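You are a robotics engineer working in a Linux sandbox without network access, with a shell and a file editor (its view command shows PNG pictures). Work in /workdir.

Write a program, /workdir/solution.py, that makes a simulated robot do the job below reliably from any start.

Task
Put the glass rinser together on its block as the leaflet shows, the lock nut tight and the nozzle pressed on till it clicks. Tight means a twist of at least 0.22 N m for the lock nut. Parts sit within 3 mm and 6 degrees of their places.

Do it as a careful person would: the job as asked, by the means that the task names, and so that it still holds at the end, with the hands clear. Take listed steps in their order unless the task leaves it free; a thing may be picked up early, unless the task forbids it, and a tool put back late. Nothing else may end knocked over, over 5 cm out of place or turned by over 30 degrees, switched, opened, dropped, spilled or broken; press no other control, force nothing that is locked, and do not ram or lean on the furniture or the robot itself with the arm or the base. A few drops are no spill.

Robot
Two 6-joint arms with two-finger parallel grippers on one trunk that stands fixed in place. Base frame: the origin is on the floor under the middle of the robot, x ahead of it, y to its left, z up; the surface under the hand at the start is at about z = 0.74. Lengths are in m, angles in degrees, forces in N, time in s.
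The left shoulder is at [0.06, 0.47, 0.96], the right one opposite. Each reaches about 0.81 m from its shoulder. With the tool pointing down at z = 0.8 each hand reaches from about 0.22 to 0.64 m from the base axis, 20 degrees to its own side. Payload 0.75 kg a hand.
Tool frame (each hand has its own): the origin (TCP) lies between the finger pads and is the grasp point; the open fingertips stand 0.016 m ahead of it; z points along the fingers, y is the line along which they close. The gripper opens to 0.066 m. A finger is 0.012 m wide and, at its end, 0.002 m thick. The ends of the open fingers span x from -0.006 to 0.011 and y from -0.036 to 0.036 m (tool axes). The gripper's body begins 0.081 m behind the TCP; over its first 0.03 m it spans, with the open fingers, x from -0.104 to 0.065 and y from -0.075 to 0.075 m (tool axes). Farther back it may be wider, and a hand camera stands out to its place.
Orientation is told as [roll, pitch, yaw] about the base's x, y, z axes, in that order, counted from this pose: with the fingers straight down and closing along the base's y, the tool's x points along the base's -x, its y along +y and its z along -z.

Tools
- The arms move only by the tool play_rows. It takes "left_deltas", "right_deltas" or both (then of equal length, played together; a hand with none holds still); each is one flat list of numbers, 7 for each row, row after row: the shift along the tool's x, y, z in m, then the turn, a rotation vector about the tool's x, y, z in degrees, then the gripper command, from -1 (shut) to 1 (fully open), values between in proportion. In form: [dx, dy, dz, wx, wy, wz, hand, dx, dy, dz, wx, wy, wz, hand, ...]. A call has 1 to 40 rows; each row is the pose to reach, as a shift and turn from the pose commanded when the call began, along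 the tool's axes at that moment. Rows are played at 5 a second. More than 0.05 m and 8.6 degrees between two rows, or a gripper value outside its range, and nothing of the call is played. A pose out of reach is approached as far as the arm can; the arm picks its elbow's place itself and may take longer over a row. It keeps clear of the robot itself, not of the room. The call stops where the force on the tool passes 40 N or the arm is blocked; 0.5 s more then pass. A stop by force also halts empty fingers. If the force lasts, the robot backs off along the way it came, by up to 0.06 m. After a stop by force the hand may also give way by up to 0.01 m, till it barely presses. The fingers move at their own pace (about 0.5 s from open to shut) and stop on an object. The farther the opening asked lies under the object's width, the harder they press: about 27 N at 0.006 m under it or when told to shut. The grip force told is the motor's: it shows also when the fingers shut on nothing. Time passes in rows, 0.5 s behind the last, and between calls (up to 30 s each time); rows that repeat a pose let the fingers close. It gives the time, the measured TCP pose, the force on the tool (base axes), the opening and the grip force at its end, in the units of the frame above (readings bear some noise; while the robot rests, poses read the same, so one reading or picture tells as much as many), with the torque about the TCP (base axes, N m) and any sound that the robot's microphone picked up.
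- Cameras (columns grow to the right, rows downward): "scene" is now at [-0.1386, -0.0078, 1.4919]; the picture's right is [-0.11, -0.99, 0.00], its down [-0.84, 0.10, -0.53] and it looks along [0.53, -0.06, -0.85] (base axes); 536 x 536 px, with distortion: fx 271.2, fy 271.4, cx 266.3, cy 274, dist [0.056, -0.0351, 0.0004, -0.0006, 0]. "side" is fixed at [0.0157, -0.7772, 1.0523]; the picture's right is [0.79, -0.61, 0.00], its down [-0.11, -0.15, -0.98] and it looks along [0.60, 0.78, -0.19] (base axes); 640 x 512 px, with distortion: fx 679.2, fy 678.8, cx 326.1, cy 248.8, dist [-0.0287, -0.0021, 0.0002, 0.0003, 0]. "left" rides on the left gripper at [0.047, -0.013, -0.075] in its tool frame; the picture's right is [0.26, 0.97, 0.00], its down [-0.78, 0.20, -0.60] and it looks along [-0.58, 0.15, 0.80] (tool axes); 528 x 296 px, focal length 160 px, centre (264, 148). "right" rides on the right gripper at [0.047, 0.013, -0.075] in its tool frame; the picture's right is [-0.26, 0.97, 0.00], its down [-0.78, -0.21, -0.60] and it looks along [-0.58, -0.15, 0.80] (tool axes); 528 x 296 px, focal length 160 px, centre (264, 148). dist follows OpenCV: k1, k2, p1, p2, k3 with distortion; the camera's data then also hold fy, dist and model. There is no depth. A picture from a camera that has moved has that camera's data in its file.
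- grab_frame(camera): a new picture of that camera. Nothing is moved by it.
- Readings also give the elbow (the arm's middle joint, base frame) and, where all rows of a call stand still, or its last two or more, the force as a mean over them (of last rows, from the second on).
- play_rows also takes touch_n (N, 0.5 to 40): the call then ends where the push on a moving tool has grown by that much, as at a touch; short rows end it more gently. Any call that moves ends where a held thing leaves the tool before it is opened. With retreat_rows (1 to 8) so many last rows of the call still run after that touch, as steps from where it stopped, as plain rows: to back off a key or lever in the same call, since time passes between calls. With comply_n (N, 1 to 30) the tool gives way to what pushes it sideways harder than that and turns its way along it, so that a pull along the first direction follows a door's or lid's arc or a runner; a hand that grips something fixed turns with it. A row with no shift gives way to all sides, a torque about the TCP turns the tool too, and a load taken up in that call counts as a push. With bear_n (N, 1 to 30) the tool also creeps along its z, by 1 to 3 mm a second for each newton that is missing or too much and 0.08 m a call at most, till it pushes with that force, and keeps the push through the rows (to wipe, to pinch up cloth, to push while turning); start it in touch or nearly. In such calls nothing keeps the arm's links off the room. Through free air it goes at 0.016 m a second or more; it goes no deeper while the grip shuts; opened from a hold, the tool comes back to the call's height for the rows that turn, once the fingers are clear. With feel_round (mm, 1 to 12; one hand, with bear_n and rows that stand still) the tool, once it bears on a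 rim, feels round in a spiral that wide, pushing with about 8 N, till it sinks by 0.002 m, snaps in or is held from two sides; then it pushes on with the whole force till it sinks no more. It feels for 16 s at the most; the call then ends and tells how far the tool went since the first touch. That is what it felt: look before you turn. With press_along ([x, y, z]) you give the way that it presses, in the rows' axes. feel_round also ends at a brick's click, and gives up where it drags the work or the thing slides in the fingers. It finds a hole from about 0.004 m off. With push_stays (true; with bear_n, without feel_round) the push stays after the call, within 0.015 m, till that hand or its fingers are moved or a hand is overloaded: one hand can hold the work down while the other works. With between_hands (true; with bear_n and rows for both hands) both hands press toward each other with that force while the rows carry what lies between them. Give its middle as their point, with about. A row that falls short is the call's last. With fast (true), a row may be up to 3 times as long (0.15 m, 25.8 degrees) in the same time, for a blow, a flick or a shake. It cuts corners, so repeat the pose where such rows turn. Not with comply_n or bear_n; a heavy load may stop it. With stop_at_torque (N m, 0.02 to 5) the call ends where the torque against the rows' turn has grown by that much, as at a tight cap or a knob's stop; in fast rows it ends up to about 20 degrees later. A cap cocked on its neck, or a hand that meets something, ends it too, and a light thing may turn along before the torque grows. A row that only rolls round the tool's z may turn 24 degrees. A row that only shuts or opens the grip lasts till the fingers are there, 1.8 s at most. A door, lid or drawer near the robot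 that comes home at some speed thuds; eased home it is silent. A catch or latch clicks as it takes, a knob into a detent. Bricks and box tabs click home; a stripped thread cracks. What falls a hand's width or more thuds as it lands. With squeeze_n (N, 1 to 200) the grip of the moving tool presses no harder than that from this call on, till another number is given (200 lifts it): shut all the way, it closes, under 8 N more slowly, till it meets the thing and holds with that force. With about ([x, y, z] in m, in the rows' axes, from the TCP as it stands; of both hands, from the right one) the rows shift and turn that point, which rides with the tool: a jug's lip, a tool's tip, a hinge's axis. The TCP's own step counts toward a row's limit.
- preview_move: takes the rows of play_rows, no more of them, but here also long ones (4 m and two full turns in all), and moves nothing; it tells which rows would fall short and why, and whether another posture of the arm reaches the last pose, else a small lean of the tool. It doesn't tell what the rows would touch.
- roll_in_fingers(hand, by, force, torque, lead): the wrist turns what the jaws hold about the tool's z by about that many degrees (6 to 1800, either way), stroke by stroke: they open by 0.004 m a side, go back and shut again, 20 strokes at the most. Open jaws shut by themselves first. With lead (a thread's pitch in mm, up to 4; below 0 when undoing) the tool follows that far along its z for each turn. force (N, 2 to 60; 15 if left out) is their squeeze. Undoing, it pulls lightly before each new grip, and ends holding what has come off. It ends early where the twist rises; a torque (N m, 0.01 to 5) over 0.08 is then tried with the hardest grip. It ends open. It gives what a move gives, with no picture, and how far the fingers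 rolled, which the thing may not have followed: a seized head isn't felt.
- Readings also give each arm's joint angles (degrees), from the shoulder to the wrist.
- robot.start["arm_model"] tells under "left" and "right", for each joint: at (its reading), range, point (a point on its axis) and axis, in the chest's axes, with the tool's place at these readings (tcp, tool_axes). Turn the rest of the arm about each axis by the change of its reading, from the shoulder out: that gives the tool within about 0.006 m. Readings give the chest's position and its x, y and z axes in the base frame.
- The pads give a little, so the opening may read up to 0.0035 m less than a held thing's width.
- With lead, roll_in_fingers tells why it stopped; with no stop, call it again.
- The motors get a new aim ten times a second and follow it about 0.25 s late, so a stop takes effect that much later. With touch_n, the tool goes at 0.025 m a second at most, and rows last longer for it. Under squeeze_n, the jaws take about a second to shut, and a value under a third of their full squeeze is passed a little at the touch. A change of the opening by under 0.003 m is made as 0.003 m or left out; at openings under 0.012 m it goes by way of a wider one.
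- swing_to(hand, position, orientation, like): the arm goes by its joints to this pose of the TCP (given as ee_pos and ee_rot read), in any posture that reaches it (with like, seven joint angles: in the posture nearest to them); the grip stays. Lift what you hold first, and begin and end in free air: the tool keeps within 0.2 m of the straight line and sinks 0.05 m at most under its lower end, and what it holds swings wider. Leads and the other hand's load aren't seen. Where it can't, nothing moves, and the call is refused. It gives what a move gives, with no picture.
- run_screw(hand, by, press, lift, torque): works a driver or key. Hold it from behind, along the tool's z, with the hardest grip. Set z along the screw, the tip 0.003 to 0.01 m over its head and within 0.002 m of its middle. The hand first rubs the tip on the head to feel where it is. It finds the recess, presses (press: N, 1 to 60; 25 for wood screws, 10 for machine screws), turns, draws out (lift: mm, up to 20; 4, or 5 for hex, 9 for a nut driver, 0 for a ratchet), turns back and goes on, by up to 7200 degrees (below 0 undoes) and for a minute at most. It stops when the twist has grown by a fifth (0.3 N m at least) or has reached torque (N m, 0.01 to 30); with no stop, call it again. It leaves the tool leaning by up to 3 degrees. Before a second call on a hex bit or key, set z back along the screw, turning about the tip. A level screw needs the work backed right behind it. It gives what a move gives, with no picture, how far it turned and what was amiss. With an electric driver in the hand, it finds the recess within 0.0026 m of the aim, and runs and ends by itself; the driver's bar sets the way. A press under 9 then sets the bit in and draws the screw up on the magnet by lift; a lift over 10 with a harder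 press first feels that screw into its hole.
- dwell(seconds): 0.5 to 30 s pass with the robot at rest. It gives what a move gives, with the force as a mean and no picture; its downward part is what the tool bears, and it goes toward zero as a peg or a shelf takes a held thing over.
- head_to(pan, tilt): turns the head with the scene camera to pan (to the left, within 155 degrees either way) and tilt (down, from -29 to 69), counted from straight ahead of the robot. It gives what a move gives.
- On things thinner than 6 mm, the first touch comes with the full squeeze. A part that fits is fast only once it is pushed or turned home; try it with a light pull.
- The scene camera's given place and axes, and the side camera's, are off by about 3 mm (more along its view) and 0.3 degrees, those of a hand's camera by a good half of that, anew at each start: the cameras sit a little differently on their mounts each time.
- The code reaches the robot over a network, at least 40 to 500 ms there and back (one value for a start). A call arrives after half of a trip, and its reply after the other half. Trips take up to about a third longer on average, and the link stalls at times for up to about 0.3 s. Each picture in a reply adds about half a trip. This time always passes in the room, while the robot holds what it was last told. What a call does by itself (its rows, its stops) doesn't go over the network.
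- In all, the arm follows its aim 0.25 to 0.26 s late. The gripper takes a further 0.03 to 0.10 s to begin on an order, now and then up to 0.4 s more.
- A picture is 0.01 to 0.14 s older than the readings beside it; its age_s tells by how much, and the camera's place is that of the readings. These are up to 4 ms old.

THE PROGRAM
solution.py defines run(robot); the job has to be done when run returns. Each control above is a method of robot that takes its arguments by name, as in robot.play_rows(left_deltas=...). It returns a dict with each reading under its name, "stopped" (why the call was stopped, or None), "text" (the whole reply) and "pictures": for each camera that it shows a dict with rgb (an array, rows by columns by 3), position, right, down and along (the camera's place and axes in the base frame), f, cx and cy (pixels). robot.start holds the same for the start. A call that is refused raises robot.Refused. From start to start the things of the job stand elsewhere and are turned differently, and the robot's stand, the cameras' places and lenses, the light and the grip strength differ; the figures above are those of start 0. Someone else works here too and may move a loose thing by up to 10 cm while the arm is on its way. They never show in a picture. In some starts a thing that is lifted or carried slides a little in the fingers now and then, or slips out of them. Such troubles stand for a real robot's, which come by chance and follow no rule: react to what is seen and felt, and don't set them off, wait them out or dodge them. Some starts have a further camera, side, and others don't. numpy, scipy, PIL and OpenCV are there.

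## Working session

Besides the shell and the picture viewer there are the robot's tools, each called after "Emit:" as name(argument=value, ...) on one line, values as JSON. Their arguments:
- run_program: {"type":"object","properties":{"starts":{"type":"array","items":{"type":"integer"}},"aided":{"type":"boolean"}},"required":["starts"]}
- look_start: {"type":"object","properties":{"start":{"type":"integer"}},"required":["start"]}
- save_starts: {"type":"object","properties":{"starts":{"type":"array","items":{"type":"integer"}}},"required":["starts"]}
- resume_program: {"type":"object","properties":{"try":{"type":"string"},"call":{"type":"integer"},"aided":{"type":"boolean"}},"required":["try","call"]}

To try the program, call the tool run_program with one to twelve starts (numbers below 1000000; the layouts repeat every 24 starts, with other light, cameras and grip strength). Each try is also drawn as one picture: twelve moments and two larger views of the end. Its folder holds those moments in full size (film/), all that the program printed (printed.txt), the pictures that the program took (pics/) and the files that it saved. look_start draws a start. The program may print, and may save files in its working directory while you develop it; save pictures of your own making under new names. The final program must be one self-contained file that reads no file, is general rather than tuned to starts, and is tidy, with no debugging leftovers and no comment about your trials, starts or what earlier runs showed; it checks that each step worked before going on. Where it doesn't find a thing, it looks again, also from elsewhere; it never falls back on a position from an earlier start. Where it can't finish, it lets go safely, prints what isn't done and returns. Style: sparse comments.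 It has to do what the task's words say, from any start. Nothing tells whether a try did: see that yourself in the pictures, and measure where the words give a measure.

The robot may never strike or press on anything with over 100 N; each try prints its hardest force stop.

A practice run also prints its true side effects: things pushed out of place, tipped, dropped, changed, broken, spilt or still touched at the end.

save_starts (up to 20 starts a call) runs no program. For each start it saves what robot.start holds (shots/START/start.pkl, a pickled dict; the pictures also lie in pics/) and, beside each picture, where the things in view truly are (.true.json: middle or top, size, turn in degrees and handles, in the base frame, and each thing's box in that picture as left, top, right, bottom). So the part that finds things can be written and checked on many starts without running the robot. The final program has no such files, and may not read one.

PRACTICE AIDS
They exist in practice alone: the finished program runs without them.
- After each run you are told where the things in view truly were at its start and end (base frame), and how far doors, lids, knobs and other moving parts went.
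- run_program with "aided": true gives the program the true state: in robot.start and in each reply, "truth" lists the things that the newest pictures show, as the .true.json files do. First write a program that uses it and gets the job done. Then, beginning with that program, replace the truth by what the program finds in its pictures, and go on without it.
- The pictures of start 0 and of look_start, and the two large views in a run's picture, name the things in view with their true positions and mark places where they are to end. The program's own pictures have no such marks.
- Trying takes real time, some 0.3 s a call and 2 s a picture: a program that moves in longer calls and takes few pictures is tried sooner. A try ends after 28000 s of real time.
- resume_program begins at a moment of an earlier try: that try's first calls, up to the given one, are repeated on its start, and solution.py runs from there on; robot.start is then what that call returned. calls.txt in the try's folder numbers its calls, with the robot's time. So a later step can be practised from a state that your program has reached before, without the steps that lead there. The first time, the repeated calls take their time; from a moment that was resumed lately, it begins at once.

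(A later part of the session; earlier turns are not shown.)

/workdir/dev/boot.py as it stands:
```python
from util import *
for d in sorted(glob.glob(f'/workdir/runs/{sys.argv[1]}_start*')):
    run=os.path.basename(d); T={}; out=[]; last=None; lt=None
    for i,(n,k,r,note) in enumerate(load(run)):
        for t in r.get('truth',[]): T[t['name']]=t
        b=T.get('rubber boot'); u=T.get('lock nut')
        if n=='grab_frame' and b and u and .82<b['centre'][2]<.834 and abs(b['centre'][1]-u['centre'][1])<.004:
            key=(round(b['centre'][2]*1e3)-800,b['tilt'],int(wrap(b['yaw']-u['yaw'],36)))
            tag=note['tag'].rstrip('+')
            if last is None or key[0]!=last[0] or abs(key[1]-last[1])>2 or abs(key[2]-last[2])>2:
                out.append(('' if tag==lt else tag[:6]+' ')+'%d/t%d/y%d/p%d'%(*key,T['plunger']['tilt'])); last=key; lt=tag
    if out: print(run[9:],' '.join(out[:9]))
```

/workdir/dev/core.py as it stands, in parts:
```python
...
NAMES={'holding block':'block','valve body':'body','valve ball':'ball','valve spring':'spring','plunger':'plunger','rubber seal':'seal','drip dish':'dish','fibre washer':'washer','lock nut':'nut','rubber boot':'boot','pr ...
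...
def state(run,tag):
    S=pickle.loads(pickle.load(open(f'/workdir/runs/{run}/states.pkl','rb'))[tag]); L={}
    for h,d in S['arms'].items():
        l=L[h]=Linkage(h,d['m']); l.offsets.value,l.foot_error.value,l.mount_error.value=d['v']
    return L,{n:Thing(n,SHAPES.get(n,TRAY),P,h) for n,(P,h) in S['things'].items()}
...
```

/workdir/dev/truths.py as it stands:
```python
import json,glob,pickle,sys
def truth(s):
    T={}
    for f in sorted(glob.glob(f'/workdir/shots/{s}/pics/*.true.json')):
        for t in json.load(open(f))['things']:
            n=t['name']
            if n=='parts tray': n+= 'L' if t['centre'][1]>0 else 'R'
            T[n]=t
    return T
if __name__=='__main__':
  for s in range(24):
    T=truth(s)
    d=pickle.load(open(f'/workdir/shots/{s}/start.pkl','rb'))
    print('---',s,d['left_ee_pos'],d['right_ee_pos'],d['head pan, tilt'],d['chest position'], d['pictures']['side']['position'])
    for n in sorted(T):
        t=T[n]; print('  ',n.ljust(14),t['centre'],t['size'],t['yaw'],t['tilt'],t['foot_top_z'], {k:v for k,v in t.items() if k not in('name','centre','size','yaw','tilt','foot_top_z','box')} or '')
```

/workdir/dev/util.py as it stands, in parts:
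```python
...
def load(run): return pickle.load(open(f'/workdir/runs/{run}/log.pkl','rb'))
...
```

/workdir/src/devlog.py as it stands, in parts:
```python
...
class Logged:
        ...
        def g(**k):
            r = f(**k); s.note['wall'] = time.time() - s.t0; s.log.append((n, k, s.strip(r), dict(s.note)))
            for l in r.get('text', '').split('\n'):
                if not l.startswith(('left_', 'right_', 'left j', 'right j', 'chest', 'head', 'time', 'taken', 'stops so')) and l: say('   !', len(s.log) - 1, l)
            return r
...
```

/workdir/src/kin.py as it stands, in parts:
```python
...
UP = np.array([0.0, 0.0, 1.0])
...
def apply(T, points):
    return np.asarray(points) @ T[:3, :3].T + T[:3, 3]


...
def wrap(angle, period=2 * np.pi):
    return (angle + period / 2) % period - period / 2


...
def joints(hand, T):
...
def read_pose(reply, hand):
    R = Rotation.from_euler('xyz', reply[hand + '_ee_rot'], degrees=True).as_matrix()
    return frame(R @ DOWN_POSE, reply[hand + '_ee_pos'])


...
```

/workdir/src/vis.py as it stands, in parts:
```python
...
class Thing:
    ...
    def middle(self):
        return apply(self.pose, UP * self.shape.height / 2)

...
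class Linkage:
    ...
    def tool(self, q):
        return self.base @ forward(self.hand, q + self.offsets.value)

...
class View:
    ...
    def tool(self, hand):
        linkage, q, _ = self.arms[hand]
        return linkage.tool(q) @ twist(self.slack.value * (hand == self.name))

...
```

```bash
cd /workdir/src; cat vis.py
```

```text
# ---------------------------------------------------------------- pictures
MM = 0.001
DEG = np.pi / 180
TABLE = 0.74
# Convex pieces of a finger: x, y beyond half the opening, z in the tool frame.
FINGER = [np.array(piece) * MM for piece in (
    [(-5.9, 0.2, 16.6), (7.7, 0.2, 16.6), (-5.9, 2.3, 16.6), (7.7, 2.3, 16.6), (17.3, 22.5, -30), (17.3, 4.7, -30),
     (-25, 6.4, -47), (-26, 6.8, -53), (20, 7, -55)],
    [(19, 7, -33), (19, 26, -31), (21, 36, -36), (21, 42, -50), (21, 42, -70), (21, 7, -70), (-26, 7, -53),
     (-26, 42, -50), (-45, 7, -75), (-45, 42, -75)])]
FINGER_EDGES = np.array([[(9.12, 5.14, 10), (17.24, 22.48, -30)], [(-3.84, 0.68, 11), (-24.68, 6.4, -47)],
                         [(-4, 0.19, 16.6), (6, 0.19, 16.6)]]) * MM


def both_fingers(points, width):
    points = points + [0, width / 2, 0]
    return [points, points * [1, -1, 1]]


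def camera_pose(picture):
    axes = np.array([picture[k] for k in ('right', 'down', 'along')]).T
    return frame(Rotation.from_matrix(axes).as_matrix(), picture['position'])


def twist(v):
    return frame(rot(v[3:]), v[:3])


def screws(T):
    """Screws (shift at the origin, turn) of the six motions along and about a frame's axes."""
    axes = T[:3, :3].T
    return np.block([[axes, np.zeros((3, 3))], [np.cross(T[:3, 3], axes), axes]])


def sample(image, uv, how=cv2.INTER_LINEAR):
    flat = np.asarray(uv, np.float32).reshape(-1, 2)
    padded = np.vstack([flat, np.zeros((1024 - len(flat) % 1024, 2), np.float32)])
    values = cv2.remap(image, padded.reshape(-1, 1024, 2), None, how)
    return values.reshape((-1,) + image.shape[2:])[:len(flat)].reshape(np.shape(uv)[:-1] + image.shape[2:])


class Unknown:
    """Numbers to be fitted, with the spread that is expected of them."""

    def __init__(self, spread):
        self.spread = np.maximum(np.array(spread, float), 1e-8)
        self.value = np.zeros(len(spread))


class Shape:
    """A turned solid, given in mm as levels of height, inner and outer radius, and further straight edges."""

    def __init__(self, levels=(), lines=(), sphere=None, faint=()):
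        self.levels = np.array(levels, float).reshape(-1, 3) * MM
        self.lines = np.array(lines, float).reshape(-1, 2, 3) * MM
        self.sphere = None if sphere is None else np.array(sphere) * MM
        self.faint = faint
        self.skin = self.cloud(3 * MM)
        self.radius, self.height = np.linalg.norm(self.skin[:, :2], axis=1).max(), self.skin[:, 2].max()

    def curves(self, eye):
        """Circles (centre, two radii as vectors) and straight lines that show as edges from this eye."""
        circles, lines = [], list(self.lines)
        for i, (z, *radii) in enumerate(self.levels):
            circles += [np.array([(0, 0, z), (r, 0, 0), (0, r, 0)]) for j, r in enumerate(radii)
                        if r > 0 and (i, j) not in self.faint]
        far, way = np.hypot(*eye[:2]) + 1e-9, np.arctan2(eye[1], eye[0])
        for i, ((z0, _, r0), (z1, _, r1)) in enumerate(zip(self.levels, self.levels[1:])):
            if z1 - z0 > 5 * MM and not {(i, 1), (i + 1, 1)} <= set(self.faint):
                cosine = (r0 + (r1 - r0) * (eye[2] - z0) / (z1 - z0)) / far
                for sign in (-1, 1):
                    out = rot_z(way + sign * np.arccos(np.clip(cosine, -1, 1)))[:, 0]
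                    lines.append(np.array([r0 * out + z0 * UP, r1 * out + z1 * UP]))
        if self.sphere is not None:
            centre, r = self.sphere[0] * UP, self.sphere[1]
            sight, sine = unit(eye - centre), r / np.linalg.norm(eye - centre)
            across = unit(np.cross(sight, [1e-4, 0, 1])) * r * np.sqrt(max(1 - sine ** 2, 0.01))
            circles.append(np.array([centre + sight * r * sine, across, np.cross(sight, across)]))
        return circles, lines

    def edges(self, eye, pitch):
        circles, lines = self.curves(eye)
        points, tangents = [], []
        for centre, a, b in circles:
            t = np.linspace(0, 2 * np.pi, int(np.clip(6.28 * np.linalg.norm(a) / pitch, 12, 100)), False)[:, None]
            points.append(centre + np.cos(t) * a + np.sin(t) * b)
            tangents.append(unit(np.cos(t) * b - np.sin(t) * a))
        for a, b in lines:
            count = int(np.clip(np.linalg.norm(np.cross(b - a, unit(eye - a))) / pitch, 1, 30))
            points.append(a + (np.arange(count)[:, None] + 0.5) / count * (b - a))
            tangents.append(np.tile(unit(b - a), (count, 1)))
        return np.vstack(points), np.vstack(tangents), np.repeat(np.arange(len(points)), [len(p) for p in points])

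    def cloud(self, pitch, inward=0.0):
        """Points all over its outside, or that deep in its wall."""
        points = [np.linspace(a, b, int(np.linalg.norm(b - a) / pitch) + 2) for a, b in self.lines]
        for low, high in zip(self.levels, self.levels[1:]):
            count = int((high[0] - low[0]) / pitch) + 2
            for z, inner, outer in np.linspace(low, high, count):
                r = max(outer - inward, (inner + outer) / 2)
                t = np.linspace(0, 2 * np.pi, int(2 * np.pi * r / pitch) + 3, False)
                points.append(np.c_[r * np.cos(t), r * np.sin(t), np.full(len(t), z)])
        return np.vstack(points)

    def hides(self, points, eye, grow):
        """Which points have the solid, grown by that much, between them and the eye."""
        hidden, ray = np.zeros(len(points), bool), eye - points
        rise = np.where(abs(ray[:, 2]) < 1e-9, 1e-9, ray[:, 2])
        nearest = -(points[:, :2] * ray[:, :2]).sum(1) / ((ray[:, :2] ** 2).sum(1) + 1e-12)
        for low, high in zip(self.levels, self.levels[1:]):
            if high[0] > low[0]:
                ends = np.array([[low[0] - grow], [high[0] + grow]])
                t0, t1 = np.clip(np.sort((ends - points[:, 2]) / rise, 0), 0, 1)
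                at = points + np.array([t0, np.clip(nearest, t0, t1), t1])[..., None] * ray
                r, share = np.hypot(at[..., 0], at[..., 1]), np.clip((at[..., 2] - low[0]) / (high[0] - low[0]), 0, 1)
                inner, outer = (low[k] + share * (high[k] - low[k]) for k in (1, 2))
                hidden |= (t1 > t0) & (r < outer + grow).any(0) & (r > inner - grow).any(0)
        return hidden


class Thing:
    """A shape with a pose, counted from the base or from the tool of the hand that holds it."""

    def __init__(self, name, shape, pose=None, hand=None):
        self.name, self.shape, self.hand = name, shape, hand
        self.put(np.eye(4) if pose is None else pose)

    def put(self, pose, spread=np.zeros(6), about=None):
        """Expect it at this pose, give or take the spread along and about the axes of a frame."""
        self.about = frame(p=pose[:3, 3]) if about is None else about
        self.rest, self.motion = inverse(self.about) @ pose, Unknown(spread)

    @property
    def pose(self):
        return self.about @ twist(self.motion.value) @ self.rest

    @property
    def middle(self):
        return apply(self.pose, UP * self.shape.height / 2)

    def carrier(self, view):
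        return view.tool(self.hand) if self.hand else np.eye(4)

    def placed(self, view):
        return self.carrier(view) @ self.pose

    def freedoms(self, view):
        return [(self.motion, screws(self.carrier(view) @ self.about))]


class Linkage:
    """How an arm and its camera truly lie, against what the motors read."""

    def __init__(self, hand, mount):
        self.hand, self.told_mount, self.foot = hand, mount, frame(p=shoulder(hand))
        self.offsets = Unknown(np.array([1.5, 0.3, 0.4, 3.5, 2, 3.5]) * DEG)
        self.foot_error = Unknown([5 * MM, 5 * MM, 2 * MM, 0.3 * DEG, 0.3 * DEG, 0])
        self.mount_error = Unknown([1.2 * MM, 1.2 * MM, 2 * MM, 0.12 * DEG, 0.12 * DEG, 0.12 * DEG])

    @property
    def mount(self):
        return self.told_mount @ twist(self.mount_error.value)

    @property
    def base(self):
        return self.foot @ twist(self.foot_error.value) @ inverse(self.foot)

    def tool(self, q):
        return self.base @ forward(self.hand, q + self.offsets.value)

    def readings(self, tool):
        return joints(self.hand, inverse(self.base) @ tool) - self.offsets.value

    def freedoms(self, q):
        _, points, axes = chain(self.hand, q + self.offsets.value)
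        return [(self.foot_error, screws(self.foot)),
                (self.offsets, np.hstack([np.cross(apply(self.base, points), axes), axes]))]


class View:
    """A picture with the state of both arms: for each hand its linkage, joint readings and opening."""

    def __init__(self, camera, picture, arms, slack=(0.2 * MM, 0.08 * DEG)):
        self.name, self.arms = camera, arms
        self.focal = np.array([picture['f'], picture.get('fy', picture['f'])])
        self.centre = np.array([picture['cx'], picture['cy']]) - 0.5
        self.lens = np.array(picture.get('dist', np.zeros(5)), float)
        self.told = camera_pose(picture)
        self.slack = Unknown(np.repeat(slack, 3))
        self.rgb = np.asarray(picture['rgb'], np.float32)
        smooth = cv2.GaussianBlur(self.rgb, (0, 0), 0.6)
        self.slopes = [cv2.Scharr(smooth, -1, *d) / 32 for d in ((1, 0), (0, 1))]
        self.grain = max(0.35, float(np.median(np.linalg.norm(self.slopes[0][::2, ::2], axis=2))))
        self.clear = self.uncovered()

    def tool(self, hand):
        linkage, q, _ = self.arms[hand]
        return linkage.tool(q) @ twist(self.slack.value * (hand == self.name))

    @property
    def camera(self):
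        if self.name in self.arms:
            return self.tool(self.name) @ self.arms[self.name][0].mount
        return self.told @ twist(self.slack.value)

    def freedoms(self, thing):
        """The unknowns that move the thing against the camera, with their screws."""
        if self.name in self.arms:
            linkage, q, _ = self.arms[self.name]
            mine = [(linkage.mount_error, screws(self.camera))]
            if thing.hand != self.name:
                mine += linkage.freedoms(q) + [(self.slack, screws(self.tool(self.name)))]
        else:
            mine = [(self.slack, screws(self.camera))]
        return thing.freedoms(self) + [(unknown, -motion) for unknown, motion in mine]

    def pixels(self, seen):
        """Picture points of points in the camera's frame."""
        uv = np.clip(seen[..., :2] / np.maximum(seen[..., 2:], 1e-3), -30, 30)
        if self.lens.any():
            k1, k2, p1, p2, _ = self.lens
            r2 = np.minimum((uv ** 2).sum(-1, keepdims=True), 2.5)
            uv = uv * (1 + k1 * r2 + k2 * r2 ** 2 + 2 * p1 * uv[..., 1:] + 2 * p2 * uv[..., :1]) + r2 * [p2, p1]
        return uv * self.focal + self.centre

    def project(self, points):
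        return self.pixels(apply(inverse(self.camera), points))

    def on_plane(self, uv, z):
        uv = (np.asarray(uv, float) - self.centre) / self.focal
        if self.lens.any():
            uv = cv2.undistortPoints(uv.reshape(-1, 1, 2), np.eye(3), self.lens).reshape(uv.shape)
        C = self.camera
        rays = uv @ C[:3, :2].T + C[:3, 2]
        return C[:3, 3] + rays * (z - C[2, 3]) / np.minimum(rays[..., 2:], -1e-3)

    def hull(self, mask, points, value):
        corners = cv2.convexHull((self.project(points) * 8).round().astype(np.int32))
        cv2.fillConvexPoly(mask, corners, value, shift=3)

    def uncovered(self):
        mask = np.zeros(self.rgb.shape[:2], np.uint8)
        mask[1:-1, 1:-1] = 1
        for hand, (_, _, width) in self.arms.items():
            for piece in FINGER:
                for points in both_fingers(piece, width):
                    points = apply(self.tool(hand), points)
                    if hand == self.name or apply(inverse(self.camera), points)[:, 2].min() > 0.01:
                        self.hull(mask, points, 0)
        return cv2.erode(mask, np.ones((5, 5), np.uint8))


class Sighting:
    """The edges of a thing that a view should show, and where the picture has them."""

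    def __init__(self, view, thing, others=(), pitch=2.5):
        self.view, self.thing = view, thing
        C, P = view.camera, thing.placed(view)
        eye = apply(inverse(P), C[:3, 3])
        points, tangents, curve = thing.shape.edges(eye, pitch * np.linalg.norm(eye) / view.focal[0])
        world = apply(P, points)
        uv = view.project(world)
        facing = ~thing.shape.hides(points, eye, -0.15 * MM)
        if thing.name == 'fingers':
            shown = ((uv > 3) & (uv < np.array(view.clear.shape[::-1]) - 4)).all(1)
        else:
            shown = facing & (sample(view.clear, uv, cv2.INTER_NEAREST) > 0)
        for other in others:
            if other is not thing and len(other.shape.levels) and shown.any():
                back = inverse(other.placed(view))
                shown &= ~other.shape.hides(apply(back, world), apply(back, C[:3, 3]), -0.1 * MM)
        self.share = shown.sum() / max(facing.sum(), 1)
        self.points, self.curve, self.uv = points[shown], curve[shown], uv[shown]
        along = unit(view.project(apply(P, self.points + 1e-4 * tangents[shown])) - self.uv)
        self.normal = along[:, ::-1] * [1, -1]

    def slopes(self, uv, how=cv2.INTER_LINEAR):
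        """The colour's change across the edges at these points (edge, try, 2), in units of the grain."""
        return sum(sample(self.view.slopes[k], uv, how) * self.normal[:, None, k:k + 1] for k in (0, 1)) / self.view.grain

    def match(self, reach):
        steps = np.arange(-np.ceil(reach) - 0.5, np.ceil(reach) + 0.6, 0.5)
        uv = self.uv[:, None] + steps[:, None] * self.normal[:, None]
        strength = np.linalg.norm(self.slopes(uv, cv2.INTER_CUBIC), axis=2)
        before, at, after = strength[:, :-2], strength[:, 1:-1], strength[:, 2:]
        merit = ((at >= before) & (at > after) & (at > 4)) * np.sqrt(at) * np.exp(-(steps[1:-1] / reach) ** 2)
        best = np.arange(len(at)), merit.argmax(1)
        before, at, after = before[best], at[best], after[best]
        self.miss = steps[1:-1][best[1]] + 0.25 * (before - after) / np.minimum(before - 2 * at + after, -1e-6)
        self.weight = (merit[best] > 0) * at ** 2 / (at ** 2 + 12 ** 2)
        self.miss[self.weight == 0] = 0
        self.found = self.uv + self.miss[:, None] * self.normal

    def linear(self):
        """How far each edge lies beyond where it was found, and how a screw changes that."""
        C, world = self.view.camera, apply(self.thing.placed(self.view), self.points)
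        seen = apply(inverse(C), world)
        across = self.normal * self.view.focal / seen[:, 2:]
        slope = np.c_[across, -(across * seen[:, :2]).sum(1) / seen[:, 2]] @ C[:3, :3].T
        return ((self.view.pixels(seen) - self.found) * self.normal).sum(1), np.c_[slope, np.cross(world, slope)]

    def agreement(self):
        """The share of the expected edges that the picture bears out."""
        self.match(1.5)
        return float(np.mean((self.weight > 0) & (abs(self.miss) < 0.8))) if len(self.uv) > 5 else 0.0


def adjust(pairs, unknowns, reaches, others=()):
    """Fit the unknowns so that the things' edges fall on those of the views. Gives their covariance."""
    ends = np.cumsum([len(u.value) for u in unknowns])
    slots = {u: np.arange(end - len(u.value), end) for u, end in zip(unknowns, ends)}
    spread = np.concatenate([u.spread for u in unknowns])
    for reach in reaches:
        sightings = [Sighting(view, thing, others) for view, thing in pairs]
        sightings = [s for s in sightings if len(s.uv) > 3]
        for s in sightings:
            s.match(reach)
        for _ in range(3):
            normal, pull = np.eye(len(spread)), np.concatenate([u.value for u in unknowns]) / spread
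            for s in sightings:
                moving = [(slots[u], motion) for u, motion in s.view.freedoms(s.thing) if u in slots]
                if moving:
                    at = np.concatenate([slot for slot, _ in moving])
                    miss, slope = s.linear()
                    J = slope @ np.vstack([motion for _, motion in moving]).T * spread[at]
                    weight = s.weight / (1 + (miss / (0.4 * reach)) ** 2) ** 2 / (0.3 * reach) ** 2
                    normal[np.ix_(at, at)] += J.T @ (J * weight[:, None])
                    pull[at] += J.T @ (weight * miss)
            step = np.linalg.solve(normal, pull) * spread
            for u, at in slots.items():
                u.value = u.value - step[at]
    return np.linalg.inv(normal) * np.outer(spread, spread)


def fingers_of(view):
    lines = np.concatenate(both_fingers(FINGER_EDGES, view.arms[view.name][2])) / MM
    return Thing('fingers', Shape(lines=lines), hand=view.name)


def sweep(thing, views, moves, others=()):
    """How strong the edges would be if the thing were moved by each of these small steps (in its own freedoms)."""
    total, count = np.zeros(len(moves)), 10
    for view in views:
        s = Sighting(view, thing, others, pitch=3.5)
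        if len(s.uv) > 3:
            motion = moves @ thing.freedoms(view)[0][1]
            world = apply(thing.placed(view), s.points)[:, None]
            uv = view.project(world + motion[:, :3] + np.cross(motion[:, 3:], world))
            strength = np.linalg.norm(s.slopes(uv), axis=2) * sample(view.clear, uv, cv2.INTER_NEAREST)
            total, count = total + (strength / (strength + 12)).sum(0), count + len(uv)
    return total / count


def grid(*spans):
    """All combinations of steps; each span is (half width, step), or 0 for none."""
    axes = [np.arange(-round(s[0] / s[1]), round(s[0] / s[1]) + 1) * s[1] if s else [0.0] for s in spans]
    return np.stack(np.meshgrid(*axes, indexing='ij'), -1).reshape(-1, len(spans))
```

```bash
cd /workdir; awk '/STATE star_held/{f=1} /STATE nozzle_held/{f=0} f' runs/050_start118/dev.txt | cut -c1-260 | head -40; cd dev; python3 noz.py 2>&1 | cut -c1-220
```

```text
STATE star_held 500 t 1059
  in hand [-0.2 -0.   0.6  0.3  1.2  0.2] 0.7847 at [340  10 871] err [-1.6  5.3 -0.3] tilt 1/2
  in hand [-0.2  0.   0.5 -0.   1.1  0.1] 0.7803 at [342  10 869] err [-1.1  5.2 -1.2] tilt 0/1
    settle [-0.2 -0.  -1.8] trim [0.5 1.  2.9]
  in hand [-0.2 -0.1  0.6  0.3  1.1  0.3] 0.7557 at [342   8 851] err [-0.9  6.6 -1. ] tilt 0/1
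  down 8 short 0.09016 [0.4 0.4 0.2] [0.3, -1.0, 0.7] <star [342, 8, 851] [846, 855] t1 y-24.0> <plunger [338, 9, 827] [799, 854] t4 y143.0>
  in hand [-0.1  0.   0.4 -0.   1.   0.2] 0.7215 at [342   9 845] err [-1.8  5.5 -0.4] tilt 0/0
  down 14 short 0.7033 [-0.5  0.5  0.6] [1.4, 0.9, 2.0] <star [342, 9, 845] [841, 850] t0 y-25.0> <plunger [338, 9, 827] [799, 854] t4 y142.0>
  SEATED? star 0.7488 0.7488 tint 0.0 high 0.2887 at [341   9 839] err [-0.6  4.9  0.5] tilt 4/3
  stack plunger 0.6796 at [337   9 827] err [ 4.2  1.1 -0. ] tilt 4/3
  stack dish 0.7238 at [337   9 810] err [ 3.5 -0.1  0. ] tilt 0/0
  stack washer 0.474 at [337   8 805] err [ 4.1 -0.   0.5] tilt 0/0
  stack nut 0.5693 at [336   8 813] err [ 4.6  0.6 -0. ] tilt 0/0
  stack boot 0.4188 at [338   9 827] err [ 5.3  3.2 -0. ] tilt 0/0
  stack star 0.7695 at [341   9 839] err [-0.5  4.9  0.2] tilt 5/3
STATE nozzle 518 t 1096
  found nozzle at [ 463 -233  756] err [ 4.4  0.7 -0.4] tilt 0/0 65,34 45,14L 28,26L
  hold cost 0.1235 clear, slant, lean, q5, opening, pad 26.68 0 0 0.2569 29 [0. 0. 9.]
  over nozzle 0.7713 at [ 463 -233  756] err [ 4.   1.  -0.4] tilt 0/0
    settle [0.7 1.  1.9] trim [0.2 0.5 2. ]
    settle [-1.4 -0.4  0.7] trim [0.9 0.7 1.6]
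    settle [-0.2 -0.6  0.2] trim [1.  1.  1.5]
  at nozzle 0.643 at [ 463 -233  756] err [ 4.7  0.9 -0.4] tilt 0/0
  grip 16 25.2
  in hand [-0.2  0.   0.1 -0.1 -0.2 -0. ] 0.724 at [ 464 -233  781] err [ 4.9  0.9 -0.6] tilt 0/0
040 85 e 0.72 gap -1.2 star moved [0.7 0.1] star-plunger [-0.1 -0.3] top-mid [ 0.  -0.1] mid-ax [ 0.7 -1.4] noz-star [ 0.2 -0.1] true [-0.3 -1.4]
040 86 e 0.45 gap -1.1 star moved [-0.3  0.8] star-plunger [ 0.5 -0.4] top-mid [ 0.6 -1. ] mid-ax [ 1.8 -0.6] noz-star [ 1.1 -0. ] true [ 0.5 -1.5]
040 88 e 0.65 gap -0.9 star moved [-0.3  0.8] star-plunger [ 0.8 -0.7] top-mid [ 0.1 -0.2] mid-ax [-2.8 -1.3] noz-star [0.4 0.4] true [-0.4 -1.2]
040 89 e 0.70 gap -0.9 star moved [-0.6  1.5] star-plunger [0.4 0.1] top-mid [ 0.2 -0.2] mid-ax [-2.1 -1.5] noz-star [ 0.8 -0.7] true [ 0.5 -1.8]
040 91 e 0.67 gap -1.1 star moved [-1.5 -0. ] star-plunger [1.4 0.9] top-mid [ 0.  -0.4] mid-ax [ 1.6 -0.9] noz-star [ 0.9 -0.2] true [ 1.7 -0.6]
040 94 e 0.64 gap -1.3 star moved [ 0.9 -1.4] star-plunger [-1.4 -0.4] top-mid [-0.7 -0.6] mid-ax [2.3 1.6] noz-star [0.3 1.4] true [1.1 0.1]
045 101 e 0.38 gap 1.0 star moved [-1.3  3.2] star-plunger [ 0.2 -0.1] top-mid [-0.1 -0.5] mid-ax [ 2.9 -1.3] noz-star [-0.7 -3.5] true [-3. -6.]
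045 93 e 0.59 gap -1.0 star moved [ 0.2 -0.3] star-plunger [-1.  -0.1] top-mid [-0.4  0.7] mid-ax [2.3 2.9] noz-star [1.2 1.8] true [0.9 0.7]
045 97 e 0.56 gap -2.9 star moved [-0.4 -0.3] star-plunger [0.9 0. ] top-mid [ 0.5 -0. ] mid-ax [ 1.9 -0.1] noz-star [0.6 1. ] true [ 1.2 -0.7]
050 102 e 0.65 gap 10.3 star moved [0.  0.5] star-plunger [0.7 0.2] top-mid [0.9 1.2] mid-ax [1.  0.7] noz-star [-0.3  2.4] true [-0.5  0.5]
050 103 e 0.71 gap 12.9 star moved [ 0.  -0.1] star-plunger [-0.4 -0.3] top-mid [-1.   0.3] mid-ax [-1.7  0.9] noz-star [-3.  2.] true [-4.1  0.8]
050 104 e 0.64 gap 8.9 star moved [-0.1 -0.2] star-plunger [-0.2  0.1] top-mid [-0.1  1.3] mid-ax [1.5 2.6] noz-star [0.6 1.8] true [-0.1  0.1]
050 105 e 0.70 gap 10.9 star moved [-0.3  1. ] star-plunger [-0.4 -0.2] top-mid [0.3 0.1] mid-ax [2.9 1.9] noz-star [-0.3  1.3] true [-1.7  1.4]
050 107 e 0.68 gap 11.0 star moved [-0.7  0.9] star-plunger [-0.3  0.3] top-mid [-0.2  0.1] mid-ax [2.7 2.1] noz-star [ 1.3 -0.1] true [ 0.4 -0.6]
050 108 e 0.54 gap 10.9 star moved [-1.4  0.6] star-plunger [ 0.1 -0.7] top-mid [ 0.4 -0.3] mid-ax [0.4 1. ] noz-star [-0.8  0.3] true [-2.5 -0.8]
050 110 e 0.73 gap 9.3 star moved [-0.2 -0.3] star-plunger [-0.2  0.5] top-mid [-0.4  0.6] mid-ax [-0.   0.8] noz-star [-0.4  2.5] true [0.5 1.5]
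050 116 e 0.59 gap 9.9 star moved [0.3 0.1] star-plunger [-0.1  0.5] top-mid [0.2 0.9] mid-ax [1.6 1. ] noz-star [-1.1  1.8] true [-0.9  0.2]
050 118 e 0.73 gap 9.8 star moved [-0.   0.2] star-plunger [ 0.7 -0.3] top-mid [0.9 0.2] mid-ax [1.4 1.7] noz-star [0.2 2.2] true [2.1 1.2]
```

```bash
cd /workdir/dev; cat core.py | head -60; grep -n "def truepose" -A14 util.py; python3 - <<'E'
import pickle
L=pickle.load(open('/workdir/runs/050_start118/log.pkl','rb'))
for e in L[515:519]:
    for t in e[2].get('truth',[]):
        if t['name'] in('press star','plunger'): print(t)
E
```

```text
from util import *
import truths
for _f in ('vis','shapes','search'): exec(compile(open(f'/workdir/src/{_f}.py').read(),f'/workdir/src/{_f}.py','exec'))
NAMES={'holding block':'block','valve body':'body','valve ball':'ball','valve spring':'spring','plunger':'plunger','rubber seal':'seal','drip dish':'dish','fibre washer':'washer','lock nut':'nut','rubber boot':'boot','press star':'star','spray nozzle':'nozzle','parts trayL':'trayL','parts trayR':'trayR'}
def linkages(start):
    out={}
    for h in SIDE:
        am=start['arm_model'][h]; T=frame(np.array(am['tool_axes']).T,np.array(am['tcp'])+[0,0,.96]); M=inverse(T)@camT(start['pictures'][h])
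        M[:3,:3]=Rotation.from_matrix(M[:3,:3]).as_matrix(); out[h]=Linkage(h,M)
    return out
def mkview(s,L,**k):
    p=dict(s['pic']); p['rgb']=cv2.imread(s['file'])[...,::-1]
    v=View(s['cam'],p,{h:(L[h],joints(h,read_pose(s['read'],h)),s['read'][h+'_grip_width']) for h in SIDE},**k); v.s=s
    return v
def show(v,things,others=(),sc=2,box=None,mask=False,gamma=0.8):
    im=(255*(v.rgb[...,::-1]/255)**gamma).astype(np.uint8)
    if mask: im[v.clear==0]//=2; im[v.clear==0,2]+=50
    x0,y0=0,0
    if box is not None:
        c,r=box; x0,y0=int(c[0]-r),int(c[1]-r); im=cv2.warpAffine(im,np.float32([[1,0,-x0],[0,1,-y0]]),(2*r,2*r))
    im=cv2.resize(im,None,fx=sc,fy=sc,interpolation=cv2.INTER_CUBIC)
    for t in things:
        s=Sighting(v,t,others)
        if len(s.uv)<1: continue
        s.match(1.5)
        for u,w,m in zip((s.uv-[x0,y0]+.5)*sc-.5,s.weight,s.miss):
            cv2.circle(im,tuple((u*8).round().astype(int)),7,(255,0,0) if w==0 else (0,255,0) if abs(m)<.4 else (0,0,255),-1,cv2.LINE_AA,3)
    return im
def tpose(t): return frame(rot_z(np.radians(t['yaw'])),[*t['centre'][:2],t['foot_top_z'][0]])
def state(run,tag):
    S=pickle.loads(pickle.load(open(f'/workdir/runs/{run}/states.pkl','rb'))[tag]); L={}
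    for h,d in S['arms'].items():
        l=L[h]=Linkage(h,d['m']); l.offsets.value,l.foot_error.value,l.mount_error.value=d['v']
    return L,{n:Thing(n,SHAPES.get(n,TRAY),P,h) for n,(P,h) in S['things'].items()}
def truepose(n,t):
    if n[:4]=='tray': return frame(rot_z(np.radians(t['yaw']+90)),[*t['centre'][:2],.74])
    if t['tilt']>60 and n!='ball': return None
    return tpose(t)@frame(p=[-.0045*(n=='star'),0,0])
def survey(run):
    S=shots(run); L=linkages(load(run)[0][2]); TT={}
    for s in S: TT.update({NAMES.get(k,'leaflet'):v for k,v in s['truth'].items()})
    return L,[mkview(s,L,**(dict(slack=(3*MM,.3*DEG)) if s['cam']=='scene' else {})) for s in S],TT
def truecal(L,V,TT):
    T={n:Thing(n,SHAPES.get(n,TRAY),truepose(n,t)) for n,t in TT.items() if n!='leaflet' and truepose(n,t) is not None}
    for t in T.values(): t.put(t.pose,[.5*MM,.5*MM,0,0,0,.5*DEG])
    for h,l in L.items():
        vs=[v for v in V if v.name==h]
        adjust([(v,fingers_of(v)) for v in vs],[l.mount_error],(14,10,7,5,3,2,1.2))
        for v in vs: v.clear=v.uncovered()
        adjust([(v,T[n]) for v in vs for n in ('trayL','trayR','block')],[l.offsets,l.foot_error],(24,24,16,16,12,8,6,4),T.values())
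    big=[T[n] for n in ('trayL','trayR','block','seal','washer','nut','dish','body','boot')]
    adjust([(v,t) for v in V for t in big],[u for l in L.values() for u in (l.offsets,l.foot_error)]+[t.motion for t in big]+[v.slack for v in V if v.name=='scene'],(6,4,3,2,1.5,1.2),T.values())
    return T
np.set_printoptions(legacy='1.25')
def calibrated(run):
    L,V,TT=survey(run); C,P=pickle.load(open(f'/workdir/runs/{run}/cal2.pkl','rb')); B=Bench()
    for h,l in L.items(): l.offsets.value,l.foot_error.value,l.mount_error.value=C[h]
    for v in V: v.clear=v.uncovered()
    for n,p in P.items(): B.things[n]=Thing(n,SHAPES.get(n,LEAFLET if n=='leaflet' else TRAY),p)
    return L,V,TT,B
{'name': 'plunger', 'centre': [0.337, 0.009, 0.827], 'size': [0.014, 0.014, 0.054], 'yaw': 142.0, 'tilt': 3, 'foot_top_z': [0.799, 0.854]}
{'name': 'press star', 'centre': [0.341, 0.009, 0.839], 'size': [0.089, 0.094, 0.008], 'yaw': -24.0, 'tilt': 3, 'foot_top_z': [0.832, 0.847]}
{'name': 'plunger', 'centre': [0.337, 0.009, 0.827], 'size': [0.014, 0.014, 0.054], 'yaw': 142.0, 'tilt': 3, 'foot_top_z': [0.799, 0.854]}
{'name': 'press star', 'centre': [0.341, 0.009, 0.839], 'size': [0.089, 0.094, 0.008], 'yaw': -24.0, 'tilt': 3, 'foot_top_z': [0.832, 0.847]}
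{'name': 'plunger', 'centre': [0.337, 0.009, 0.827], 'size': [0.014, 0.014, 0.054], 'yaw': 142.0, 'tilt': 3, 'foot_top_z': [0.799, 0.854]}
{'name': 'press star', 'centre': [0.341, 0.009, 0.839], 'size': [0.089, 0.094, 0.008], 'yaw': -24.0, 'tilt': 3, 'foot_top_z': [0.832, 0.847]}
{'name': 'plunger', 'centre': [0.337, 0.009, 0.827], 'size': [0.014, 0.014, 0.054], 'yaw': 142.0, 'tilt': 3, 'foot_top_z': [0.799, 0.854]}
{'name': 'press star', 'centre': [0.341, 0.009, 0.839], 'size': [0.089, 0.094, 0.008], 'yaw': -24.0, 'tilt': 3, 'foot_top_z': [0.832, 0.847]}
```

```bash
cd /workdir/dev; cat > noz2.py <<'E'
from core import *
import re
A=[];Y=[];R=[]
for d in sorted(glob.glob('/workdir/runs/0[345]*_start*')):
    run=os.path.basename(d)
    try: st=pickle.load(open(d+'/states.pkl','rb'))
    except: continue
    if 'nozzle_held' not in st or 'star_held' not in st: continue
    L,TH=state(run,'nozzle'); T=pickle.loads(st['nozzle'])['truth']
    if 'star' not in TH or T['plunger']['centre'][2]<.825: continue
    c=lambda n: np.array(T[n]['centre'][:2])*1e3
    ax=np.mean([c(n) for n in ('nut','body','block')],0)
    e={n:TH[n].middle[:2]*1e3-c(n) for n in ('dish','nut','boot','star','plunger')}
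    y=np.radians(T['star']['yaw']); u=np.array([np.cos(y),np.sin(y)])
    txt=open(d+'/dev.txt').read().split('STATE nozzle_held')[1]
    m=re.findall(r'in hand.*err \[(.*?)\]',txt)[:2]; en=np.mean([[float(x) for x in k.split()] for k in m],0)
    ts=c('star')-3.7*u; ttop=ax+1.46*(ts-ax)
    top1=apply(TH['plunger'].pose,UP*.054)[:2]*1e3
    eax=TH['nut'].middle[:2]*1e3; top2=eax+1.46*(TH['star'].middle[:2]*1e3-eax)
    r=[e['star']+3.7*u-e['dish'],e['nut']-e['dish'],en[:2]-e['dish'],top1-ttop-en[:2],top2-ttop-en[:2]]
    print(run,'yaw',T['star']['yaw'],*[x.round(1) for x in r],'lean',(ts-ax).round(1)); R.append(r)
    A+=[[-u[0],1,0],[-u[1],0,1]]; Y+=list(e['star']-e['dish'])
print(np.linalg.lstsq(np.array(A),np.array(Y),rcond=None)[0]); R=np.array(R); print(R.mean(0).round(2),R.std(0).round(2))
E
python3 noz2.py
```

```text
040_start85 yaw -81.0 [ 0.2 -1.4] [-0.9 -1. ] [ 0.6 -0.7] [0.  0.3] [ 0.2 -0.7] lean [-0.6 -1.7]
040_start86 yaw -82.0 [ 0.6 -1. ] [-0.2 -1.3] [1.  0.9] [-1.  -1.9] [ 0.  -1.7] lean [ 1.5 -1.3]
040_start88 yaw -69.0 [ 0.2 -1.1] [-0.  -0.5] [ 0.7 -0.3] [-0.1  0.5] [-0.4 -1. ] lean [-2.3 -1.5]
040_start89 yaw -57.0 [ 1.1 -0.9] [ 0.8 -1.4] [ 0.4 -0.5] [1.4 0.1] [ 0.8 -0.2] lean [-2.  -1.9]
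040_start91 yaw -35.0 [ 0.3 -0.3] [-1.8 -1.1] [-0.1  0.6] [-1.4 -1.7] [ 1.4 -0.5] lean [ 1.  -0.9]
040_start94 yaw -25.0 [-0.4 -0.5] [-1.8 -1.1] [ 0.3 -0.9] [ 0.2 -0.1] [-0.1  0.7] lean [-0.4  0.6]
045_start101 yaw -27.0 [ 0.3 -0.7] [-1.1 -0.6] [ 0.5 -0.3] [-1.2  0. ] [ 0.5 -0.2] lean [ 1.7 -1.7]
045_start93 yaw -31.0 [ 0.4 -1.1] [-1. -1.] [0.6 0.1] [ 0.6 -1.5] [ 0.5 -1.1] lean [-0.2  2.6]
045_start97 yaw -23.0 [ 1.8 -0.8] [-0.5 -1.4] [ 1. -0.] [ 0.  -0.6] [ 1.8 -0.6] lean [ 0.6 -0.6]
050_start102 yaw -83.0 [ 0.3 -1.7] [-1.9 -0.9] [ 0.6 -0.4] [ 0.1 -1.1] [ 0.8 -1.6] lean [-0.5  1.7]
050_start103 yaw -134.0 [-0.9 -1. ] [-0.2 -0.9] [-0.7 -0.2] [-0.1 -0.7] [-0.5 -1.1] lean [-1.4  1. ]
050_start104 yaw -155.0 [ 0.2 -0.4] [-0.8 -0.5] [0.2 0.7] [-0.1 -1.1] [ 0.4 -1. ] lean [0.4 2.6]
050_start105 yaw -145.0 [-0.4 -0.4] [-1.9  0. ] [-0.   0.1] [-0.1 -1.2] [ 0.4 -0.6] lean [1.  2.1]
050_start107 yaw -144.0 [-0.2 -0.5] [-1.6 -0.7] [-0.7  0.3] [ 0.2 -2. ] [ 1.1 -0.7] lean [1.  2.2]
050_start108 yaw -143.0 [-0.2 -1.5] [-1.7 -1.6] [-0.5 -0.6] [ 1.  -0.6] [ 0.9 -0.9] lean [-1.   0.2]
050_start110 yaw -83.0 [ 0.4 -1.2] [-0.8 -0.9] [ 0. -0.] [ 0.9 -1.8] [ 1.  -1.4] lean [-1.5  1.7]
050_start116 yaw -24.0 [ 0.9 -0.7] [-0.9 -0.7] [0.8 0.8] [ 0.7 -1.9] [ 1.  -1.6] lean [-0.4  1.5]
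050_start118 yaw -24.0 [ 1.6 -0.5] [1.1 0.6] [0.6 0.3] [ 0.5 -1.5] [ 1.2 -1.3] lean [1.6 2.5]
[ 3.0399  0.222  -0.4356]
[[ 0.36 -0.87]
 [-0.83 -0.84]
 [ 0.28 -0.01]
 [ 0.09 -0.93]
 [ 0.62 -0.86]] [[0.66 0.4 ]
 [0.86 0.52]
 [0.52 0.51]
 [0.73 0.8 ]
 [0.6  0.58]]
```

```bash
cd /workdir/dev; cat > moved.py <<'E'
import pickle,glob,os,numpy as np,sys
n=0
for d in sorted(glob.glob('/workdir/runs/%s*_start*'%(sys.argv[1] if len(sys.argv)>1 else ''))):
    try: L=pickle.load(open(d+'/log.pkl','rb'))
    except Exception: continue
    if L[0][2].get('time_s',1)>0: continue
    last={}; n+=1
    for i,e in enumerate(L):
        for t in e[2].get('truth',[]):
            if t['name'] in('parts tray',) or 'centre' not in t: continue
            c=np.array(t['centre'])*1e3; p=last.get(t['name'])
            if p is not None and np.linalg.norm((c-p[0])[:2])>15 and abs(c[2]-p[0][2])<6 and c[2]<775:
                shut=any(min(x[2].get('left_grip_width',1),x[2].get('right_grip_width',1))<.06 for x in L[p[1]:i+1])
                tag=e[3].get('tag','') if len(e)>3 else ''
                if not shut and 'back' not in tag or i-p[1]>40:
                    tm=[x[2]['time_s'] for x in L[:i+1] if 'time_s' in x[2]][-1]
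                    print(os.path.basename(d),t['name'],p[0].round(),'->',c.round(),'calls',p[1],i,'t',tm,tag)
            last[t['name']]=(c,i)
print(n)
E
python3 moved.py | cut -c1-170 | tail -40; cd ..; for f in runs/0{45,50}_start*/dev.txt; do grep -B1 "  down" $f | grep -o "tilt [0-9]*/[0-9]*\|down.* short [-0-9.]*\|<[a-z]* " | tr '\n' ' ' | sed 's/tilt/\ntilt/g' ; done | awk '{split($2,a,"/"); if (a[1]>6) print}' | head -30
```

```text
007_start10 lock nut [568. 406. 750.] -> [579. 380. 750.] calls 53 54 t 56.5 lock nut
007_start10 lock nut [579. 380. 750.] -> [590. 355. 750.] calls 54 55 t 56.5 lock nut
007_start5 lock nut [630. 317. 750.] -> [603. 246. 750.] calls 53 54 t 61.5 lock nut
010_start1 valve body [477. 183. 769.] -> [454. 229. 769.] calls 33 34 t 59.3 body
010_start4 valve ball [416. 313. 750.] -> [416. 342. 750.] calls 206 267 t 362.0 nut
050_start112 holding block [341.   5. 760.] -> [275. -23. 760.] calls 54 55 t 158.3 body
91
tilt 13/20 down 7 short 3.919 
tilt 10/32 down 7 short 2.356 
tilt 7/31 down 16 short 7.217 
tilt 20/19 down 7 short 13.03 
tilt 7/5 down 12 short -1.946 
tilt 12/1 down 5 short 0.1933 
tilt 7/1 down 14 short 1.654 
tilt 7/10 down 16 short 1.927 
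tilt 18/2 down 5 short 2.086 
tilt 8/8 down 7 short 4.081 
tilt 20/20 down 7 short 1.361 
tilt 22/23 down 16 short 9.205 
tilt 19/20 down 7 short 3.906 
tilt 7/8 down 7 short 1.238 
tilt 9/0 down 5 short -0.2303 
tilt 8/0 down 14 short -2.057 
tilt 12/2 down 6 short 1.368 
tilt 19/2 down 5 short 2.474 
tilt 8/12 down 7 short 1.728 
tilt 7/6 down 8 short 2.093 <seal  <body  
tilt 8/1 down 10 short -0.5099 <plunger  <body  
tilt 20/25 down 8 short 1.179 <seal  <body  
tilt 16/35 down 16 short 5.802 <seal  <body  
tilt 7/8 down 5 short 0.2147 <washer  <body  
```

```bash
cd /workdir/dev; cat > flats.py <<'E'
from core import *
R={'nut':[],'boot':[]}
for d in sorted(glob.glob('/workdir/runs/0%s_start*'%(sys.argv[1] if len(sys.argv)>1 else '50'))):
    L=pickle.load(open(d+'/log.pkl','rb')); g={}
    st=pickle.load(open(d+'/states.pkl','rb'))
    if 'boot' not in st: continue
    K,_=state(os.path.basename(d),'boot')
    for i,e in enumerate(L):
        if e[1].get('squeeze_n')==7:
            r=e[2]; P=K['left'].tool(joints('left',read_pose(r,'left')))
            g.setdefault('nut' if r['left_grip_width']>.031 else 'boot',[]).append((np.degrees(np.arctan2(P[1,1],P[0,1])),r['left_grip_width']*1e3,r['left_finger_force'],i))
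    for n,v in g.items():
        v=np.array(v)[-6:]; ys=[t['yaw'] for e in L[int(v[-1,3]):] for t in e[2].get('truth',[]) if NAMES.get(t['name'])==n][0]
        y0=[t['yaw'] for e in L[:int(v[0,3])] for t in e[2].get('truth',[]) if NAMES.get(t['name'])==n][-1]
        R[n].append((v,ys)); 
        if n=='boot': print(d[-4:],n,y0,ys,wrap(v[:,0]-ys+18,36).round(),v[:,1],v[:,2])
for n in R:
  for k in (0,.05,.1,.2,.3,.4):
    E=[]
    for v,y in R[n]:
        w=v[:,1]+k*v[:,2]; z=np.mean((w.mean()-w)*np.exp(2j*np.pi*v[:,0]/36)); E.append(wrap(np.degrees(np.angle(z))/10-y+18,36))
    print(n,k,np.round(E,1),np.std(E).round(2))
E
python3 flats.py; python3 boot.py 050
```

```text
t102 boot 42.0 43.0 [  8.   2.  -4. -10. -16.  14.] [24.2 23.4 23.6 23.8 24.  24. ] [4.9 5.5 6.  5.3 5.8 6. ]
t103 boot 24.0 24.0 [  7.   1.  -5. -11. -17.  13.] [23.7 23.2 23.8 23.5 24.1 23.9] [5.5 4.5 5.  7.1 4.9 5.4]
t104 boot 14.0 13.0 [ 18.  12.   6.  -0.  -6. -12.] [23.8 23.4 23.4 23.  23.8 23.8] [5.8 7.6 5.7 5.6 5.  6.1]
t105 boot -138.0 -136.0 [ 17.  11.   5.  -1.  -7. -13.] [23.9 23.8 23.6 23.2 23.2 23.5] [5.8 6.1 4.8 4.5 6.1 7. ]
t106 boot -24.0 -25.0 [-16.  14.   8.   2.  -4. -10.] [23.8 23.4 23.4 23.1 23.4 23.4] [7.  7.1 6.3 5.2 4.7 7.2]
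t107 boot -154.0 -156.0 [  9.   3.  -3.  -9. -15.  15.] [23.4 22.6 23.4 23.9 23.9 23.6] [5.4 6.6 5.5 5.1 6.2 6.5]
t108 boot -90.0 -89.0 [ 14.   8.   2.  -4. -10. -16.] [23.7 23.2 22.7 23.4 24.1 23.5] [7.3 7.2 7.  4.4 4.9 7.3]
t110 boot 155.0 151.0 [ -2.  -8. -14.  16.  10.   4.] [23.8 23.5 23.8 23.5 23.8 23.2] [4.9 6.1 6.5 7.5 5.5 5.2]
t116 boot -143.0 -149.0 [-11. -16.  14.   8.   2.  -3.] [24.5 24.5 23.8 23.  23.4 23.4] [4.8 4.6 5.6 5.7 4.6 5.1]
t118 boot 0.0 1.0 [ -4. -10. -16.  14.   8.   2.] [23.6 24.4 23.6 24.4 23.6 23.2] [4.4 4.5 7.5 4.7 6.5 4.9]
nut 0 [-0.7 -0.5  0.3 -0.1 -1.5  0.5  0.2 -0.7  1.3  0.5] 0.75
nut 0.05 [-0.8 -0.5  0.8  0.1 -1.5  0.4  0.2 -0.4  1.3  0.6] 0.8
nut 0.1 [-0.9 -0.5  1.2  0.2 -1.5  0.4  0.2 -0.2  1.4  0.7] 0.86
nut 0.2 [-1.  -0.4  2.   0.5 -1.5  0.4  0.3  0.3  1.6  1. ] 1.02
nut 0.3 [-1.2 -0.4  2.5  0.7 -1.5  0.4  0.3  0.7  1.7  1.2] 1.18
nut 0.4 [-1.3 -0.4  3.   0.8 -1.5  0.4  0.3  1.1  1.9  1.4] 1.33
boot 0 [-2.8 -0.7  4.1 -4.2  2.   3.9  4.1  4.3  4.3  2.1] 3.02
boot 0.05 [-2.6 -0.2  3.4 -3.5  1.6  3.8  3.2  3.1  4.1  1.6] 2.57
boot 0.1 [-2.4  0.2  2.8 -2.9  1.4  3.6  2.3  2.5  4.   1.2] 2.22
boot 0.2 [-2.   0.8  1.6 -1.8  1.   3.2  0.6  1.9  3.7  0.6] 1.76
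boot 0.3 [-1.7  1.3  0.6 -1.1  0.8  2.8 -0.8  1.6  3.5  0.1] 1.57
boot 0.4 [-1.3  1.7 -0.2 -0.5  0.7  2.4 -1.9  1.5  3.2 -0.2] 1.55
102 boot_h 30/t4/y-17/p2 27/t0/y-18/p1 star_h 27/t4/y-18/p2 27/t0/y11/p2 stand_ 27/t2/y6/p1 put_th 24/t0/y1/p1
103 boot_h 32/t4/y17/p6 27/t4/y17/p2 star_h 27/t0/y16/p6
104 boot_h 30/t4/y15/p6 27/t4/y17/p3 star_h 27/t0/y15/p3
105 boot_h 32/t4/y-16/p5 27/t5/y-16/p2 star_h 27/t2/y-15/p2
106 boot_h 30/t4/y14/p5 27/t2/y15/p4 star_h 27/t0/y-18/p4 26/t11/y16/p1
107 boot_h 30/t5/y16/p3 27/t5/y15/p1 star_h 27/t0/y13/p2
108 boot_h 30/t4/y15/p4 27/t4/y15/p2 star_h 27/t5/y12/p1 26/t5/y2/p1 stand_ 24/t0/y0/p2
110 boot_h 32/t4/y13/p4 26/t7/y13/p2 star_h 26/t7/y8/p2 24/t0/y0/p2
116 boot_h 32/t2/y16/p5 27/t5/y16/p1 star_h 27/t0/y16/p1 stand_ 27/t0/y-18/p2 put_th 27/t0/y17/p3
118 boot_h 31/t3/y16/p4 27/t0/y16/p4
```

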